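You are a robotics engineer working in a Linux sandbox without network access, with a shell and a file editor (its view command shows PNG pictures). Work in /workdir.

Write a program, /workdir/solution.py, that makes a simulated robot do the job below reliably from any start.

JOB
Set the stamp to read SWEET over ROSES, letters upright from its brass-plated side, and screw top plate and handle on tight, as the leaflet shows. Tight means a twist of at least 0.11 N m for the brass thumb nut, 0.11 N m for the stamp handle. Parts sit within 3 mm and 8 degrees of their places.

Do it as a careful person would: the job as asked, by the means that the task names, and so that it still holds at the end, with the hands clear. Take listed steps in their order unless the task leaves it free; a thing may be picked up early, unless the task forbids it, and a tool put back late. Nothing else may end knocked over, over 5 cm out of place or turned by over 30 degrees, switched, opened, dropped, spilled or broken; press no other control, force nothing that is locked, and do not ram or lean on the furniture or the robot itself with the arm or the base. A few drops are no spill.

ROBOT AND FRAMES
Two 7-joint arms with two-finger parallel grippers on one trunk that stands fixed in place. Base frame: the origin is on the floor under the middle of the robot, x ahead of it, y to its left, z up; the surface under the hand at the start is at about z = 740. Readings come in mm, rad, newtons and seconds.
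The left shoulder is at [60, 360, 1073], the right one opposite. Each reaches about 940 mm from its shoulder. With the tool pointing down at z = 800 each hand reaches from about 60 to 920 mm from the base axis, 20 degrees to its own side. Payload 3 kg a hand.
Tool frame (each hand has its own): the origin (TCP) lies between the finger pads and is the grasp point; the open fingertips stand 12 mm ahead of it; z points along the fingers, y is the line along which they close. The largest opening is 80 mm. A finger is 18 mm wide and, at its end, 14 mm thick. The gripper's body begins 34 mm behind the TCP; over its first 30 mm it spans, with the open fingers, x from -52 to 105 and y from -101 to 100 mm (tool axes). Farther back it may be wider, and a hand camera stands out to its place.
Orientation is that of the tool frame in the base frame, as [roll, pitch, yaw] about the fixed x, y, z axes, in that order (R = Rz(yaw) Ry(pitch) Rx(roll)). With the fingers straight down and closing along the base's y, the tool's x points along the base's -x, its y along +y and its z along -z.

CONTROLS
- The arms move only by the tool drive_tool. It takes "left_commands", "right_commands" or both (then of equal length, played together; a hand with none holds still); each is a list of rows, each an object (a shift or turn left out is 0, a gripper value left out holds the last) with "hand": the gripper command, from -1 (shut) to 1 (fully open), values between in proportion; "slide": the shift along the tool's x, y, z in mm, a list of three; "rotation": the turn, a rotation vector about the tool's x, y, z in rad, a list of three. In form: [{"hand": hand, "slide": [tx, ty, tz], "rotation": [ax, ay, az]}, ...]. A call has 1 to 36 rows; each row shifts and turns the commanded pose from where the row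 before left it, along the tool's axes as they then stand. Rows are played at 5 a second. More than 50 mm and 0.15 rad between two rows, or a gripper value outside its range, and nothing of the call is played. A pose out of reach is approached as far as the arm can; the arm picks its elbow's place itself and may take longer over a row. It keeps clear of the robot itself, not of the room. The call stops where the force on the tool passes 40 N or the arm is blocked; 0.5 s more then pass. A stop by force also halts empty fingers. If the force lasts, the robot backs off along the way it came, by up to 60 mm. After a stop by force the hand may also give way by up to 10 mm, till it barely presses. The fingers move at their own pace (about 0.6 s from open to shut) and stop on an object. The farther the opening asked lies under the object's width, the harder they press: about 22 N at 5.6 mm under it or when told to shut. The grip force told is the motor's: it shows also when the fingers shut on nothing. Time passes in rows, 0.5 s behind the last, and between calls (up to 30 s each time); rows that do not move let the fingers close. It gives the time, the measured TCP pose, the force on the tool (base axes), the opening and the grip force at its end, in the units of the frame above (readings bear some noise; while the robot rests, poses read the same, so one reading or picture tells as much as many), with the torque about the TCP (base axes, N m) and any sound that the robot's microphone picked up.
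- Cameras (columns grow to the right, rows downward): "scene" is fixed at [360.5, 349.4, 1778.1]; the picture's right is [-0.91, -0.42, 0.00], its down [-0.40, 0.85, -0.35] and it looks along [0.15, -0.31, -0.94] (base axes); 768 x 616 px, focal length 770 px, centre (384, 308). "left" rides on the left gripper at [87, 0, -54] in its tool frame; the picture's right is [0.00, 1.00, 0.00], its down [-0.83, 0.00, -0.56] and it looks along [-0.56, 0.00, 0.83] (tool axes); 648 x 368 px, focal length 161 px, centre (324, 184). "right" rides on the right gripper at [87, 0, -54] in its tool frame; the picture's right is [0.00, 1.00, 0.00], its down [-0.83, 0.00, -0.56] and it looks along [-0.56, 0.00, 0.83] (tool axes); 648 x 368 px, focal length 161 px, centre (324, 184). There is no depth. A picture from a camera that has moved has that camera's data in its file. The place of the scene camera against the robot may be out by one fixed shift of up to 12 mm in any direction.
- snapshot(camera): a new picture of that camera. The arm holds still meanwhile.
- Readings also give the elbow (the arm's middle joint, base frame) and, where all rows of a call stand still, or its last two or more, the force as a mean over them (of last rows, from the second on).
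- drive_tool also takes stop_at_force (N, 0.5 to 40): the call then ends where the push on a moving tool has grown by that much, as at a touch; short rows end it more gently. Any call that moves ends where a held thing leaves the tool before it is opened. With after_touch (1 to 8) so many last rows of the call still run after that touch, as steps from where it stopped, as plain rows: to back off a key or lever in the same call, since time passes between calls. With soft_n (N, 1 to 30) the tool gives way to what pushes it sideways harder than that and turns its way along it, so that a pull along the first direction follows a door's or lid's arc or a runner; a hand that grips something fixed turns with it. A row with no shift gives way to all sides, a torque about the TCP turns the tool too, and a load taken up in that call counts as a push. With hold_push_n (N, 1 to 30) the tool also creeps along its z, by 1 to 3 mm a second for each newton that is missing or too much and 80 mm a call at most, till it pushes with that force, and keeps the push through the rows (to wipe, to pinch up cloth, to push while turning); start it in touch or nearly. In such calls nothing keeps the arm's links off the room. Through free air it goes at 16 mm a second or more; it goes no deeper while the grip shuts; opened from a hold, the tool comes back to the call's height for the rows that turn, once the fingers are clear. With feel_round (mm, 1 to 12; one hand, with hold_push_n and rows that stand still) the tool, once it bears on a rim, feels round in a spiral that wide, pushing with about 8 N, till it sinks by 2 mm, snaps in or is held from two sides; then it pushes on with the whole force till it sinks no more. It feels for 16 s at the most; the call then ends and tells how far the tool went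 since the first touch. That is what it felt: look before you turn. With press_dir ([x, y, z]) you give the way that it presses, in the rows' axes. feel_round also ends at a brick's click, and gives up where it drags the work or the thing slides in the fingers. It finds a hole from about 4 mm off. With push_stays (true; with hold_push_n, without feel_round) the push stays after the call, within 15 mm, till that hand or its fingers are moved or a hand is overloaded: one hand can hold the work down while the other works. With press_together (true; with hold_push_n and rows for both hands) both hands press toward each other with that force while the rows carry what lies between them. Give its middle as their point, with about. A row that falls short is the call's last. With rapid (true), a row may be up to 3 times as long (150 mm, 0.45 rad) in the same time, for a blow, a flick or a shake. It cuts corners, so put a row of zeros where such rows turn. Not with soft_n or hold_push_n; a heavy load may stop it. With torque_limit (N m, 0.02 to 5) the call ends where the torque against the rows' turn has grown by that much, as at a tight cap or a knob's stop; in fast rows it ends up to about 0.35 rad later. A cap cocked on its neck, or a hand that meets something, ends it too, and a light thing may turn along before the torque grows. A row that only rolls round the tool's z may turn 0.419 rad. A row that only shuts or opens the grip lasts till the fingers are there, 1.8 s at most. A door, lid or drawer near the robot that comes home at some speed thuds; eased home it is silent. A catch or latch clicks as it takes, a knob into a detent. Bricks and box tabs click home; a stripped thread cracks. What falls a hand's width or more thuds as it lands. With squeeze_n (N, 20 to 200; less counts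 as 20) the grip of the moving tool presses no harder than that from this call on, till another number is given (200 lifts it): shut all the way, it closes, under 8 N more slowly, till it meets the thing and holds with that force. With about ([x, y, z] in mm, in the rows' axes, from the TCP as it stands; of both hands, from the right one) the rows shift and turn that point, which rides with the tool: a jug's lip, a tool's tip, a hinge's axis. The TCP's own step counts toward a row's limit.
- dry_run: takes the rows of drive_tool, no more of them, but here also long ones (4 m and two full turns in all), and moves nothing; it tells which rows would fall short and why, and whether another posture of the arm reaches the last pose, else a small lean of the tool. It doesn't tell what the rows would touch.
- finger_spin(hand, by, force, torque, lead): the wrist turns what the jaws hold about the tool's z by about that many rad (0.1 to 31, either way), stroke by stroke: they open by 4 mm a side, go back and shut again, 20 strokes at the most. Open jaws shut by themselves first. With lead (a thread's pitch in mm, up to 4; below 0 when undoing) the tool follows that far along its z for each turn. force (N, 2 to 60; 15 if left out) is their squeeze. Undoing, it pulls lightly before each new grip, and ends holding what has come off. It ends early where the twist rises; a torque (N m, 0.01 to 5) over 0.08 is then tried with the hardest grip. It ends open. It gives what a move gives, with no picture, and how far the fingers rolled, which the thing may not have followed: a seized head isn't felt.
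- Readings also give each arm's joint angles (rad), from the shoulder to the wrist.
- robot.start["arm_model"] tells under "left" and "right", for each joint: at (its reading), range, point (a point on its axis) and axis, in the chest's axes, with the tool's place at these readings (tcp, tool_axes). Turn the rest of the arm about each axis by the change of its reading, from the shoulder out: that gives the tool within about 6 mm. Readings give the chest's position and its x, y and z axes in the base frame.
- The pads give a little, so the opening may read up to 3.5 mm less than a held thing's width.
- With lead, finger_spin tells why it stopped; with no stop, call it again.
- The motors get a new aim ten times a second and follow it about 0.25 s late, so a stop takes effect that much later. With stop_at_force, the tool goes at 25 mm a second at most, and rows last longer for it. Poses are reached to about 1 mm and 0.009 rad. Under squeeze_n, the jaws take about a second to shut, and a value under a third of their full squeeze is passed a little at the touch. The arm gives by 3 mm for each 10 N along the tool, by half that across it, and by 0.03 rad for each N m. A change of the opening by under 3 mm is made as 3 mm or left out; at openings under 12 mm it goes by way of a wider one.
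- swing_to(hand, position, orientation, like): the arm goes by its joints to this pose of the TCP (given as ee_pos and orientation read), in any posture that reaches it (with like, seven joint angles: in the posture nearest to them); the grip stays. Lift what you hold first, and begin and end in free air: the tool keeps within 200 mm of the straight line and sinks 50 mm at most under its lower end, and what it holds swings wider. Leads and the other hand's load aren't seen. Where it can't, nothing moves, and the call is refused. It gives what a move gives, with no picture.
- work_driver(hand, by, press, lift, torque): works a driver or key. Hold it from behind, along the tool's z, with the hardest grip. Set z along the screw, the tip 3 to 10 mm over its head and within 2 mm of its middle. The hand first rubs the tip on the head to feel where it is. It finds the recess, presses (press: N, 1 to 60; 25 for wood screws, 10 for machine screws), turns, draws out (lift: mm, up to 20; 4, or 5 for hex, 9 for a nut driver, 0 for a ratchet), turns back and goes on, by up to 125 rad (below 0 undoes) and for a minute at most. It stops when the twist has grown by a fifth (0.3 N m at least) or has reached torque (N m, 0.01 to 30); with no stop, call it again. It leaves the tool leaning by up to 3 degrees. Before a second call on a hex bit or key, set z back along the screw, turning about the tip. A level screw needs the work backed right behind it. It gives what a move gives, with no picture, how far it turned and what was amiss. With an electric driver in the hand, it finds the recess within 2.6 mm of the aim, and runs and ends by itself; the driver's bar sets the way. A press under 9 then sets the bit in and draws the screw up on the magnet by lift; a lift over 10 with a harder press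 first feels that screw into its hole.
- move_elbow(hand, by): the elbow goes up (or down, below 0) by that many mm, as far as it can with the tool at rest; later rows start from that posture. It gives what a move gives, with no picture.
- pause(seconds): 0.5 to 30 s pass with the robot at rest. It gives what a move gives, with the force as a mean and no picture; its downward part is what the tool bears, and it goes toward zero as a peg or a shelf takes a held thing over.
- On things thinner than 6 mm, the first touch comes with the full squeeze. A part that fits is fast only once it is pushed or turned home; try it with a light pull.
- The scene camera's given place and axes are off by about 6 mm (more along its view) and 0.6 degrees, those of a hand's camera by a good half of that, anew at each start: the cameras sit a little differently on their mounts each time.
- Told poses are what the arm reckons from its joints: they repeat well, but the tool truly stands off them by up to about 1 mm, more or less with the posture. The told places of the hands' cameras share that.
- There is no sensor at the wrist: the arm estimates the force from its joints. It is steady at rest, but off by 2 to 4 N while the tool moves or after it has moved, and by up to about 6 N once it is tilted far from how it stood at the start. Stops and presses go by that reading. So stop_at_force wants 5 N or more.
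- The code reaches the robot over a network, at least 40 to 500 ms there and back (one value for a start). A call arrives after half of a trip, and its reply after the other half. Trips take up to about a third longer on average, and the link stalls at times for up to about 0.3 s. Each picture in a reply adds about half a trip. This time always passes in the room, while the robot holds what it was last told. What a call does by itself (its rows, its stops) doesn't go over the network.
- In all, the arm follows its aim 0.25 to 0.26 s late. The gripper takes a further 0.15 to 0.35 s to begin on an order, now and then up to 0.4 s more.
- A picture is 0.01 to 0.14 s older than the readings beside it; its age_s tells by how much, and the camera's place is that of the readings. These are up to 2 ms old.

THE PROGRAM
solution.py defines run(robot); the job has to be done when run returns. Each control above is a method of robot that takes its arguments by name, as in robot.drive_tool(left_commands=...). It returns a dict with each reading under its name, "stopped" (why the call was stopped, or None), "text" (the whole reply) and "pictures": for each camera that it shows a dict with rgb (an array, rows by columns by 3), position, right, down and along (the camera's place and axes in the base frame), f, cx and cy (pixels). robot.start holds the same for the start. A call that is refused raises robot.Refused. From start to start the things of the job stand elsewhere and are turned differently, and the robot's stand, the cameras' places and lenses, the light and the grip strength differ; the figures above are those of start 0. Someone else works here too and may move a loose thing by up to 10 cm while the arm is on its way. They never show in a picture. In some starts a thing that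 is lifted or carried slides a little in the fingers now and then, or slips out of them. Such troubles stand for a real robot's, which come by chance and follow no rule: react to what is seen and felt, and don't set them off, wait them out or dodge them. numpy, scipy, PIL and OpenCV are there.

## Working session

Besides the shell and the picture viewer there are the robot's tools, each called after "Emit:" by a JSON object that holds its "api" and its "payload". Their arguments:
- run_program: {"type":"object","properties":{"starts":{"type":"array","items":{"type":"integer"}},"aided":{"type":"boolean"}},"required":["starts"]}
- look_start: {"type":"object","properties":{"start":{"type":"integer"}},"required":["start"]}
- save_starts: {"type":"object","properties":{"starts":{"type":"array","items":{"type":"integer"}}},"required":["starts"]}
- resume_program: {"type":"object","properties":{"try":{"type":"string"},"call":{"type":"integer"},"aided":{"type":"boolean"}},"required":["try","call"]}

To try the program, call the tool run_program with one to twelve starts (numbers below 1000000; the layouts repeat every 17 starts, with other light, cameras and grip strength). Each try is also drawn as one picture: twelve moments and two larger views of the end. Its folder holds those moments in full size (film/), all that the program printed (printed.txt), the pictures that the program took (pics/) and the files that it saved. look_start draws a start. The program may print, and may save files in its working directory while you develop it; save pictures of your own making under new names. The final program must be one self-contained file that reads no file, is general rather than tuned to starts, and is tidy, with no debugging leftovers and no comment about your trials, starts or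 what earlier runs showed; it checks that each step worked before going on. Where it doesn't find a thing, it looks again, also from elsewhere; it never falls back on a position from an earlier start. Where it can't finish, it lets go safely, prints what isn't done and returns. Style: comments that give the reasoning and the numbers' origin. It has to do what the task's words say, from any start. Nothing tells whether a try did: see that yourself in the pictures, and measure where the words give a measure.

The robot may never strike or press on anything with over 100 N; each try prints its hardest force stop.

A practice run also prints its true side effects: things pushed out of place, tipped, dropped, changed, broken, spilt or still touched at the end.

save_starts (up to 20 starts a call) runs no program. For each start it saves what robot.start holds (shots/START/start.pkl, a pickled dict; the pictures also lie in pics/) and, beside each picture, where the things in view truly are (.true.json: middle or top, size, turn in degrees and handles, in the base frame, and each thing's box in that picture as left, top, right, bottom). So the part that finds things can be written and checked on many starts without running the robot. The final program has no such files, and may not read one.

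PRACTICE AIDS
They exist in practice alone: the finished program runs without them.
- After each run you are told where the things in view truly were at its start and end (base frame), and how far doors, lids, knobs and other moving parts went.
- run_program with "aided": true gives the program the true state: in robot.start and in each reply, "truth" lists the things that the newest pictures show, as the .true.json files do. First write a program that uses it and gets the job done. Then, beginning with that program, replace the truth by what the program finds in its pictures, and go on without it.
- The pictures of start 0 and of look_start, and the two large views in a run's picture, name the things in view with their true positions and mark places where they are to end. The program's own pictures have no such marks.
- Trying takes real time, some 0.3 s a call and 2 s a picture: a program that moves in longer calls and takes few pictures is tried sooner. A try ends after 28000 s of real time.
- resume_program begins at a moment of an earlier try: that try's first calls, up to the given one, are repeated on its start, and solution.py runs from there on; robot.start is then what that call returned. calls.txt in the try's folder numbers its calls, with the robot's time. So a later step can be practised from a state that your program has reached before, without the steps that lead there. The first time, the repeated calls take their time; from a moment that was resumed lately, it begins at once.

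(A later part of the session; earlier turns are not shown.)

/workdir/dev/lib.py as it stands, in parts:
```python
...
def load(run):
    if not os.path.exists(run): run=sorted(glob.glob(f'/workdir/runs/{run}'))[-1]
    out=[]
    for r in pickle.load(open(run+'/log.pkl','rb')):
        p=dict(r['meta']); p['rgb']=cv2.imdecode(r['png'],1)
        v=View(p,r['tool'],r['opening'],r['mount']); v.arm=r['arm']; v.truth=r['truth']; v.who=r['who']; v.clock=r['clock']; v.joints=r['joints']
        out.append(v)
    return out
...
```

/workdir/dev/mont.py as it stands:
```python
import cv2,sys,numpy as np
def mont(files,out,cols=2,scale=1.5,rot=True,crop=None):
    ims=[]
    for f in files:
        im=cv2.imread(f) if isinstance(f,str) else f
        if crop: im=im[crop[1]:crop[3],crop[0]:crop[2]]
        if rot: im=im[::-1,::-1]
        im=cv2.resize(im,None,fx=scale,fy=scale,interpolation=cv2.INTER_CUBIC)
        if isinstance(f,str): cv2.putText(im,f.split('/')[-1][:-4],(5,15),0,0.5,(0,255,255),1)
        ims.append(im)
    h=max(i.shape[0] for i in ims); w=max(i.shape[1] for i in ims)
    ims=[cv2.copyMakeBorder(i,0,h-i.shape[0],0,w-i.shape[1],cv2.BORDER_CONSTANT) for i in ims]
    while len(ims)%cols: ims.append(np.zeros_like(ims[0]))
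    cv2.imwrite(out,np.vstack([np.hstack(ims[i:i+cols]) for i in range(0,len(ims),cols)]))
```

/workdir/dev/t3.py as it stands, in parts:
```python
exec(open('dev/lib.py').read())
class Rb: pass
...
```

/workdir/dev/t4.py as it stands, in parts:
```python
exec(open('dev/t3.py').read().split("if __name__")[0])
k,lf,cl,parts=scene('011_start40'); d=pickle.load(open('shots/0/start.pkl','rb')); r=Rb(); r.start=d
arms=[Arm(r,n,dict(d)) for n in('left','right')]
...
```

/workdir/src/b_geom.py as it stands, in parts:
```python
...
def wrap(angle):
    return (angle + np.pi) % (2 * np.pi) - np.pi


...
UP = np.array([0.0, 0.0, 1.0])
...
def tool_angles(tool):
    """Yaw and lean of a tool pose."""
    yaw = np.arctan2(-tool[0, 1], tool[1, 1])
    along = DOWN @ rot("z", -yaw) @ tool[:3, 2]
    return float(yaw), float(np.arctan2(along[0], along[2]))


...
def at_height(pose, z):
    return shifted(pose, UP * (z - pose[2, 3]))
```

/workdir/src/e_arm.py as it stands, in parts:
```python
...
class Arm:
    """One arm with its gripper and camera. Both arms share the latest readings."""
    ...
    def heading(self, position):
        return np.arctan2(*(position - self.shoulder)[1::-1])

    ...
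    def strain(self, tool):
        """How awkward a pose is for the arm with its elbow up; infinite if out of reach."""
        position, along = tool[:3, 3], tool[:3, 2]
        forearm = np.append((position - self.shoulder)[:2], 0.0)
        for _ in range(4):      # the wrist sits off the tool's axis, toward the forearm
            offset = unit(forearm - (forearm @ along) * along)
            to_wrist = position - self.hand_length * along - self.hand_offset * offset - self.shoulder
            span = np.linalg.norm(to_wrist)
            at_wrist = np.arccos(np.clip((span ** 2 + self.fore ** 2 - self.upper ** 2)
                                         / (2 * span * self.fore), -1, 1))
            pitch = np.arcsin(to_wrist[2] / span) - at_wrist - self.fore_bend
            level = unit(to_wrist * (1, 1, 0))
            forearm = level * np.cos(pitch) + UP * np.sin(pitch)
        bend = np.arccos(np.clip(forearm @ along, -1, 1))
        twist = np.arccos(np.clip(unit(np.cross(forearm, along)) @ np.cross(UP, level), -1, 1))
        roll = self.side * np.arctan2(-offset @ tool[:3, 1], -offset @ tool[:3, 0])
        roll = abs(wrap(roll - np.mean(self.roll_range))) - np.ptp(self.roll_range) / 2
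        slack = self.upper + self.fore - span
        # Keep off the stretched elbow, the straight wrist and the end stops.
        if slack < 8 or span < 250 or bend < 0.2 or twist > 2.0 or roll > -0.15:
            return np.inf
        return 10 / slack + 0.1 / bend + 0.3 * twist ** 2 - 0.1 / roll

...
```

Emit:
{"api": "run_program", "payload": {"starts": [0,17,34], "aided": true}}

```text
start 0: the program ran to its end; ended at 83 s after 332 calls; force stops 0; side effects: none; picture: runs/013_start0/film.png
truly, at the start (base frame, mm): letter block middle [553.0, -195.0, 765.0], turned 14.0 degrees; letter block middle [730.0, 209.0, 765.0], turned 90.0 degrees; letter block middle [787.0, -242.0, 749.0], turned 18.0 degrees; letter block middle [664.0, 391.0, 756.0], turned -176.0 degrees; letter block middle [538.0, 191.0, 765.0], turned 25.0 degrees; letter block middle [412.0, -111.0, 756.0], turned -4.0 degrees; letter block middle [453.0, -154.0, 756.0], turned 135.0 degrees; letter block middle [576.0, 165.0, 765.0], turned 82.0 degrees; letter block middle [427.0, -227.0, 756.0], turned 120.0 degrees; letter block middle [543.0, 246.0, 765.0], turned -95.0 degrees; clear top plate middle [547.0, 40.0, 764.0], turned -90.0 degrees; brass thumb nut middle [470.0, -58.0, 747.0], turned 144.0 degrees; brass thumb nut middle [597.0, 329.0, 756.0], turned -45.0 degrees; stamp handle middle [698.0, -237.0, 762.0], turned 159.0 degrees; stamp holder middle [672.0, 40.0, 773.0], turned -90.0 degrees; stamp project board middle [617.0, 40.0, 748.0], turned -90.0 degrees
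truly, at the end (base frame, mm): letter block middle [553.0, -195.0, 765.0], turned 14.0 degrees; letter block middle [730.0, 209.0, 765.0], turned 90.0 degrees; letter block middle [787.0, -242.0, 749.0], turned 18.0 degrees; letter block middle [664.0, 391.0, 756.0], turned -176.0 degrees; letter block middle [538.0, 191.0, 765.0], turned 25.0 degrees; letter block middle [412.0, -111.0, 756.0], turned -4.0 degrees; letter block middle [453.0, -154.0, 756.0], turned 135.0 degrees; letter block middle [576.0, 165.0, 765.0], turned 82.0 degrees; letter block middle [427.0, -227.0, 756.0], turned 120.0 degrees; letter block middle [543.0, 246.0, 765.0], turned -95.0 degrees; clear top plate middle [547.0, 40.0, 764.0], turned -90.0 degrees; brass thumb nut middle [470.0, -58.0, 747.0], turned 144.0 degrees; brass thumb nut middle [597.0, 329.0, 756.0], turned -45.0 degrees; stamp handle middle [698.0, -237.0, 762.0], turned 159.0 degrees; floral cloth middle [744.0, -475.0, 766.0], its own corners [[788.0, -519.0, 740.0], [697.0, -613.0, 758.0], [612.0, -395.0, 740.0], [759.0, -293.0, 740.0]], 29% lying open

start 17: the program ran to its end; ended at 43 s after 332 calls; force stops 0; side effects: none; picture: runs/013_start17/film.png
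truly, at the start (base frame, mm): letter block middle [553.0, -195.0, 765.0], turned 14.0 degrees; letter block middle [730.0, 209.0, 765.0], turned 90.0 degrees; letter block middle [787.0, -243.0, 749.0], turned 18.0 degrees; letter block middle [665.0, 391.0, 756.0], turned -176.0 degrees; letter block middle [538.0, 191.0, 765.0], turned 25.0 degrees; letter block middle [411.0, -111.0, 756.0], turned -4.0 degrees; letter block middle [453.0, -154.0, 756.0], turned 135.0 degrees; letter block middle [576.0, 165.0, 765.0], turned 82.0 degrees; letter block middle [427.0, -228.0, 756.0], turned 120.0 degrees; letter block middle [543.0, 246.0, 765.0], turned -95.0 degrees; clear top plate middle [547.0, 40.0, 764.0], turned -90.0 degrees; brass thumb nut middle [470.0, -58.0, 747.0], turned 144.0 degrees; brass thumb nut middle [597.0, 329.0, 756.0], turned -45.0 degrees; stamp handle middle [698.0, -238.0, 762.0], turned 159.0 degrees; stamp holder middle [672.0, 40.0, 773.0], turned -90.0 degrees; stamp project board middle [617.0, 40.0, 748.0], turned -90.0 degrees
truly, at the end (base frame, mm): letter block middle [553.0, -195.0, 765.0], turned 14.0 degrees; letter block middle [730.0, 209.0, 765.0], turned 90.0 degrees; letter block middle [787.0, -243.0, 749.0], turned 18.0 degrees; letter block middle [665.0, 391.0, 756.0], turned -176.0 degrees; letter block middle [538.0, 191.0, 765.0], turned 25.0 degrees; letter block middle [411.0, -111.0, 756.0], turned -4.0 degrees; letter block middle [453.0, -154.0, 756.0], turned 135.0 degrees; letter block middle [576.0, 165.0, 765.0], turned 82.0 degrees; letter block middle [427.0, -228.0, 756.0], turned 120.0 degrees; letter block middle [543.0, 246.0, 765.0], turned -95.0 degrees; clear top plate middle [547.0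, 40.0, 764.0], turned -90.0 degrees; brass thumb nut middle [470.0, -58.0, 747.0], turned 144.0 degrees; brass thumb nut middle [597.0, 329.0, 756.0], turned -45.0 degrees; stamp handle middle [698.0, -238.0, 762.0], turned 159.0 degrees; floral cloth middle [744.0, -475.0, 766.0], its own corners [[787.0, -520.0, 740.0], [697.0, -614.0, 758.0], [612.0, -395.0, 740.0], [759.0, -293.0, 740.0]], 29% lying open

start 34: the program ran to its end; ended at 52 s after 332 calls; force stops 0; side effects: none; picture: runs/013_start34/film.png
truly, at the start (base frame, mm): letter block middle [553.0, -195.0, 765.0], turned 14.0 degrees; letter block middle [730.0, 209.0, 765.0], turned 90.0 degrees; letter block middle [787.0, -243.0, 749.0], turned 18.0 degrees; letter block middle [665.0, 391.0, 756.0], turned -176.0 degrees; letter block middle [538.0, 191.0, 765.0], turned 25.0 degrees; letter block middle [411.0, -111.0, 756.0], turned -4.0 degrees; letter block middle [453.0, -154.0, 756.0], turned 135.0 degrees; letter block middle [576.0, 165.0, 765.0], turned 82.0 degrees; letter block middle [427.0, -228.0, 756.0], turned 120.0 degrees; letter block middle [543.0, 246.0, 765.0], turned -95.0 degrees; clear top plate middle [547.0, 40.0, 764.0], turned -90.0 degrees; brass thumb nut middle [470.0, -58.0, 747.0], turned 144.0 degrees; brass thumb nut middle [597.0, 329.0, 756.0], turned -45.0 degrees; stamp handle middle [698.0, -238.0, 762.0], turned 159.0 degrees; stamp project board middle [617.0, 40.0, 748.0], turned -90.0 degrees; stamp holder middle [672.0, 40.0, 773.0], turned -90.0 degrees
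truly, at the end (base frame, mm): letter block middle [553.0, -195.0, 765.0], turned 14.0 degrees; letter block middle [730.0, 209.0, 765.0], turned 90.0 degrees; letter block middle [787.0, -243.0, 749.0], turned 18.0 degrees; letter block middle [665.0, 391.0, 756.0], turned -176.0 degrees; letter block middle [538.0, 191.0, 765.0], turned 25.0 degrees; letter block middle [411.0, -111.0, 756.0], turned -4.0 degrees; letter block middle [453.0, -154.0, 756.0], turned 135.0 degrees; letter block middle [576.0, 165.0, 765.0], turned 82.0 degrees; letter block middle [427.0, -228.0, 756.0], turned 120.0 degrees; letter block middle [543.0, 246.0, 765.0], turned -95.0 degrees; clear top plate middle [547.0, 40.0, 764.0], turned -90.0 degrees; brass thumb nut middle [470.0, -58.0, 747.0], turned 144.0 degrees; brass thumb nut middle [597.0, 329.0, 756.0], turned -45.0 degrees; stamp handle middle [698.0, -238.0, 762.0], turned 159.0 degrees; floral cloth middle [744.0, -475.0, 766.0], its own corners [[787.0, -520.0, 740.0], [697.0, -614.0, 758.0], [612.0, -395.0, 740.0], [759.0, -293.0, 740.0]], 29% lying open
```

```bash
cd /workdir && export OMP_NUM_THREADS=1 OPENBLAS_NUM_THREADS=1; cat > dev/t5.py <<'E'
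exec(open('dev/lib.py').read())
class Rb: pass
d=pickle.load(open('shots/0/start.pkl','rb')); r=Rb(); r.start=d
arms={n:Arm(r,n,dict(d)) for n in('left','right')}
import collections,re
D=pickle.load(open('runs/013_start0/dry.pkl','rb'))
C=collections.Counter()
for n,goal,poses,text in D:
    a=arms[n]; ok='every row is in reach' in text
    s=max(a.strain(goal),a.strain(at_height(goal,842))); path=max(a.strain(p) for p in poses)
    key=(ok,'inf' if s==np.inf else '>2' if s>2 else 'low','pathinf' if path==np.inf else 'pathok'); C[key]+=1
    y,l=tool_angles(goal); rel=wrap(y-a.heading(goal[:3,3]))*a.side; rr=np.linalg.norm((goal[:3,3]-a.shoulder)[:2])
    if (not ok and s<np.inf) or (ok and s==np.inf):
        print('FAIL' if not ok else 'ok  ',n[0],f'r{rr:.0f} yaw{rel:.2f} lean{l:.2f} s{s:.1f} p{path:.1f} n{len(poses)}','' if ok else re.sub(r'\s+',' ',text)[:170])
print(C)
E
python3 dev/t5.py | sort
```

```text
Counter({(True, 'low', 'pathok'): 168, (False, 'inf', 'pathinf'): 93, (True, 'inf', 'pathinf'): 62, (True, 'low', 'pathinf'): 6, (False, 'low', 'pathok'): 1})
FAIL l r815 yaw2.43 lean0.85 s1.1 p1.1 n19 left hand would fall short: row 18, 19 (row 18: joint 2, 7 at its end (1 is at the shoulder); short by 23.0 mm and 0.0 rad; another posture of the arm reaches the last po
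ok   l r333 yaw0.94 lean0.00 sinf pinf n7 
ok   l r341 yaw2.24 lean0.00 sinf pinf n11 
ok   l r348 yaw1.36 lean-0.24 sinf pinf n8 
ok   l r363 yaw-3.06 lean0.00 sinf pinf n17 
ok   l r369 yaw-0.07 lean0.00 sinf pinf n6 
ok   l r397 yaw-2.93 lean0.00 sinf pinf n15 
ok   l r412 yaw2.16 lean0.00 sinf pinf n10 
ok   l r420 yaw0.82 lean0.00 sinf pinf n7 
ok   l r421 yaw2.86 lean0.50 sinf pinf n19 
ok   l r425 yaw2.54 lean0.24 sinf pinf n18 
ok   l r428 yaw1.43 lean0.00 sinf pinf n8 
ok   l r430 yaw0.88 lean-0.50 sinf pinf n6 
ok   l r435 yaw-1.49 lean0.00 sinf pinf n9 
ok   l r459 yaw1.23 lean-0.50 sinf pinf n8 
ok   l r471 yaw2.85 lean0.50 sinf pinf n16 
ok   l r501 yaw2.02 lean-0.24 sinf pinf n11 
ok   l r505 yaw2.05 lean-0.50 sinf pinf n10 
ok   l r554 yaw2.30 lean-0.65 sinf pinf n11 
ok   l r588 yaw2.61 lean0.24 sinf pinf n17 
ok   l r638 yaw-0.60 lean0.85 sinf pinf n9 
ok   l r644 yaw0.76 lean-0.50 sinf pinf n14 
ok   l r646 yaw2.48 lean-0.65 sinf pinf n19 
ok   l r658 yaw1.93 lean0.00 sinf pinf n11 
ok   l r659 yaw0.52 lean-0.65 sinf pinf n11 
ok   l r659 yaw2.48 lean0.24 sinf pinf n19 
ok   l r673 yaw2.03 lean0.00 sinf pinf n11 
ok   l r678 yaw2.09 lean-0.65 sinf pinf n11 
ok   l r700 yaw1.95 lean0.00 sinf pinf n14 
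ok   l r725 yaw2.72 lean0.00 sinf pinf n18 
ok   l r751 yaw2.65 lean1.10 sinf pinf n20 
ok   l r755 yaw2.59 lean0.50 sinf pinf n18 
ok   l r797 yaw-2.63 lean0.00 sinf pinf n15 
ok   l r797 yaw-3.14 lean0.85 sinf pinf n15 
ok   l r803 yaw-2.63 lean0.00 sinf pinf n13 
ok   l r807 yaw2.89 lean1.10 sinf pinf n17 
ok   l r820 yaw2.09 lean0.24 sinf pinf n13 
ok   l r846 yaw2.70 lean0.50 sinf pinf n18 
ok   r r349 yaw-0.30 lean0.00 sinf pinf n6 
ok   r r351 yaw1.63 lean0.00 sinf pinf n10 
ok   r r352 yaw2.46 lean0.50 sinf pinf n18 
ok   r r360 yaw1.13 lean-0.65 sinf pinf n9 
ok   r r378 yaw-1.06 lean0.00 sinf pinf n8 
ok   r r379 yaw0.17 lean-0.65 sinf pinf n5 
ok   r r386 yaw-1.08 lean0.00 sinf pinf n7 
ok   r r393 yaw0.24 lean0.00 sinf pinf n5 
ok   r r406 yaw0.35 lean-0.50 sinf pinf n9 
ok   r r444 yaw-0.59 lean-0.65 sinf pinf n7 
ok   r r447 yaw2.42 lean-0.24 sinf pinf n19 
ok   r r450 yaw2.75 lean0.50 sinf pinf n19 
ok   r r453 yaw0.71 lean-0.65 sinf pinf n9 
ok   r r488 yaw2.69 lean0.50 sinf pinf n20 
ok   r r550 yaw-2.76 lean0.24 sinf pinf n17 
ok   r r560 yaw2.49 lean0.00 sinf pinf n18 
ok   r r629 yaw2.14 lean0.00 sinf pinf n10 
ok   r r637 yaw2.77 lean0.24 sinf pinf n16 
ok   r r686 yaw2.53 lean0.00 sinf pinf n20 
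ok   r r699 yaw2.46 lean0.00 sinf pinf n18 
ok   r r721 yaw2.53 lean1.10 sinf pinf n20 
ok   r r773 yaw1.77 lean-0.50 sinf pinf n11 
ok   r r799 yaw-0.85 lean0.00 sinf pinf n13 
ok   r r836 yaw-3.13 lean0.24 sinf pinf n16 
ok   r r859 yaw0.67 lean-0.50 sinf pinf n14 
```

```bash
cd /workdir && export OMP_NUM_THREADS=1 OPENBLAS_NUM_THREADS=1; cat >> dev/t5.py <<'E'
print('--')
for n,goal,poses,text in D:
    a=arms[n]; ok='every row is in reach' in text
    y,l=tool_angles(goal); rel=wrap(y-a.heading(goal[:3,3]))*a.side; rr=np.linalg.norm((goal[:3,3]-a.shoulder)[:2])
    if not ok and rr<760: print('X',n[0],f'r{rr:.0f} yaw{rel:.2f} lean{l:.2f} n{len(poses)}',re.sub(r'\s+',' ',text)[28:130])
E
python3 dev/t5.py | grep ^X | sort -k3
```

```text
X l r329 yaw-2.75 lean1.10 n15 row 13 (row 13: joint 4 at its end (1 is at the shoulder); short by 7.0 mm and 0.105 rad; another post
X l r455 yaw-2.98 lean1.10 n17 row 16 (row 16: joint 5 at its end (1 is at the shoulder); short by 12.0 mm and 0.017 rad; another pos
X r r612 yaw0.54 lean1.10 n12  row 10, 11, 12 (row 10: the arm is stretched; short by 11.0 mm and 0.017 rad; no clear posture reache
X l r683 yaw0.11 lean1.10 n10 row 7, 8, 9, 10 (row 7: the arm is stretched; short by 27.0 mm and 0.07 rad; no clear posture reaches 
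X r r700 yaw-3.08 lean1.10 n18  row 16, 17, 18 (row 16: joint 5 at its end (1 is at the shoulder); short by 6.0 mm and 0.035 rad; no 
X r r702 yaw2.63 lean-0.65 n21  row 19, 20, 21 (row 19: the arm is stretched; short by 28.0 mm and 0.175 rad; no clear posture reache
X l r710 yaw-2.93 lean-0.50 n14 row 12, 13, 14 (row 12: the arm is stretched; short by 9.0 mm and 0.052 rad; no clear posture reaches 
X r r719 yaw0.18 lean1.10 n10  row 7, 8, 9, 10 (row 7: the arm is stretched; short by 51.0 mm and 0.122 rad; no clear posture reache
X r r725 yaw-0.41 lean0.85 n11  row 8, 9, 10, 11 (row 8: the arm is stretched; short by 22.0 mm and 0.052 rad; no clear posture reach
X l r727 yaw-2.72 lean-0.50 n13 row 11, 12, 13 (row 11: the arm is stretched; short by 15.0 mm and 0.087 rad; no clear posture reaches
X l r737 yaw-1.41 lean1.10 n11 row 10, 11 (row 10: the arm is stretched; short by 11.0 mm and 0.0 rad; no clear posture reaches the l
X r r739 yaw-0.46 lean1.10 n11  row 7, 8, 9, 10, 11 (row 7: the arm is stretched; short by 7.0 mm and 0.017 rad; no clear posture rea
X r r751 yaw2.71 lean-0.65 n20  row 16, 17, 18, 19, 20 (row 16: the arm is stretched; short by 7.0 mm and 0.052 rad; no clear posture
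X r r757 yaw-2.84 lean-0.50 n13  row 11, 12, 13 (row 11: the arm is stretched; short by 40.0 mm and 0.244 rad; no clear posture reache
```

```bash
cd /workdir && export OMP_NUM_THREADS=1 OPENBLAS_NUM_THREADS=1; python3 - <<'E'
def sub(f,a,b):
    s=open(f).read(); assert s.count(a)==1,(f,a,s.count(a)); open(f,'w').write(s.replace(a,b))
f='src/e_arm.py'
sub(f,'''            forearm = level * np.cos(pitch) + UP * np.sin(pitch)
        bend = np.arccos(np.clip(forearm @ along, -1, 1))
''','''            forearm = level * np.cos(pitch) + UP * np.sin(pitch)
            bend = np.arccos(np.clip(forearm @ along, -1, 1))
            if bend < 0.2 and 250 < span < 0.8 * (self.upper + self.fore):
                return 1.2      # a straight wrist: the arm gets there by swinging its elbow out
''')
sub(f,'''        # Keep off the stretched elbow, the straight wrist and the end stops.
        if slack < 8 or span < 250 or bend < 0.2 or twist > 2.0 or roll > -0.15:
''','''        # Keep off the stretched or folded elbow and the wrist's end stops.
        if slack < 8 or span < 250 or twist > 2.0 or roll > -0.15:
''')
E
python3 dev/t5.py | grep -v ^X | sort | awk '$3<"r520" || /Counter|FAIL/'
```

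```text
--
Counter({(True, 'low', 'pathok'): 185, (False, 'inf', 'pathinf'): 93, (True, 'inf', 'pathinf'): 46, (True, 'low', 'pathinf'): 5, (False, 'low', 'pathok'): 1})
FAIL l r815 yaw2.43 lean0.85 s1.1 p1.2 n19 left hand would fall short: row 18, 19 (row 18: joint 2, 7 at its end (1 is at the shoulder); short by 23.0 mm and 0.0 rad; another posture of the arm reaches the last po
ok   l r333 yaw0.94 lean0.00 sinf pinf n7 
ok   l r341 yaw2.24 lean0.00 sinf pinf n11 
ok   l r348 yaw1.36 lean-0.24 sinf pinf n8 
ok   l r412 yaw2.16 lean0.00 sinf pinf n10 
ok   l r421 yaw2.86 lean0.50 sinf pinf n19 
ok   l r430 yaw0.88 lean-0.50 sinf pinf n6 
ok   l r459 yaw1.23 lean-0.50 sinf pinf n8 
ok   l r501 yaw2.02 lean-0.24 sinf pinf n11 
ok   l r505 yaw2.05 lean-0.50 sinf pinf n10 
ok   r r352 yaw2.46 lean0.50 sinf pinf n18 
ok   r r360 yaw1.13 lean-0.65 sinf pinf n9 
ok   r r379 yaw0.17 lean-0.65 sinf pinf n5 
ok   r r406 yaw0.35 lean-0.50 sinf pinf n9 
ok   r r444 yaw-0.59 lean-0.65 sinf pinf n7 
ok   r r447 yaw2.42 lean-0.24 sinf pinf n19 
ok   r r450 yaw2.75 lean0.50 sinf pinf n19 
ok   r r453 yaw0.71 lean-0.65 sinf pinf n9 
```

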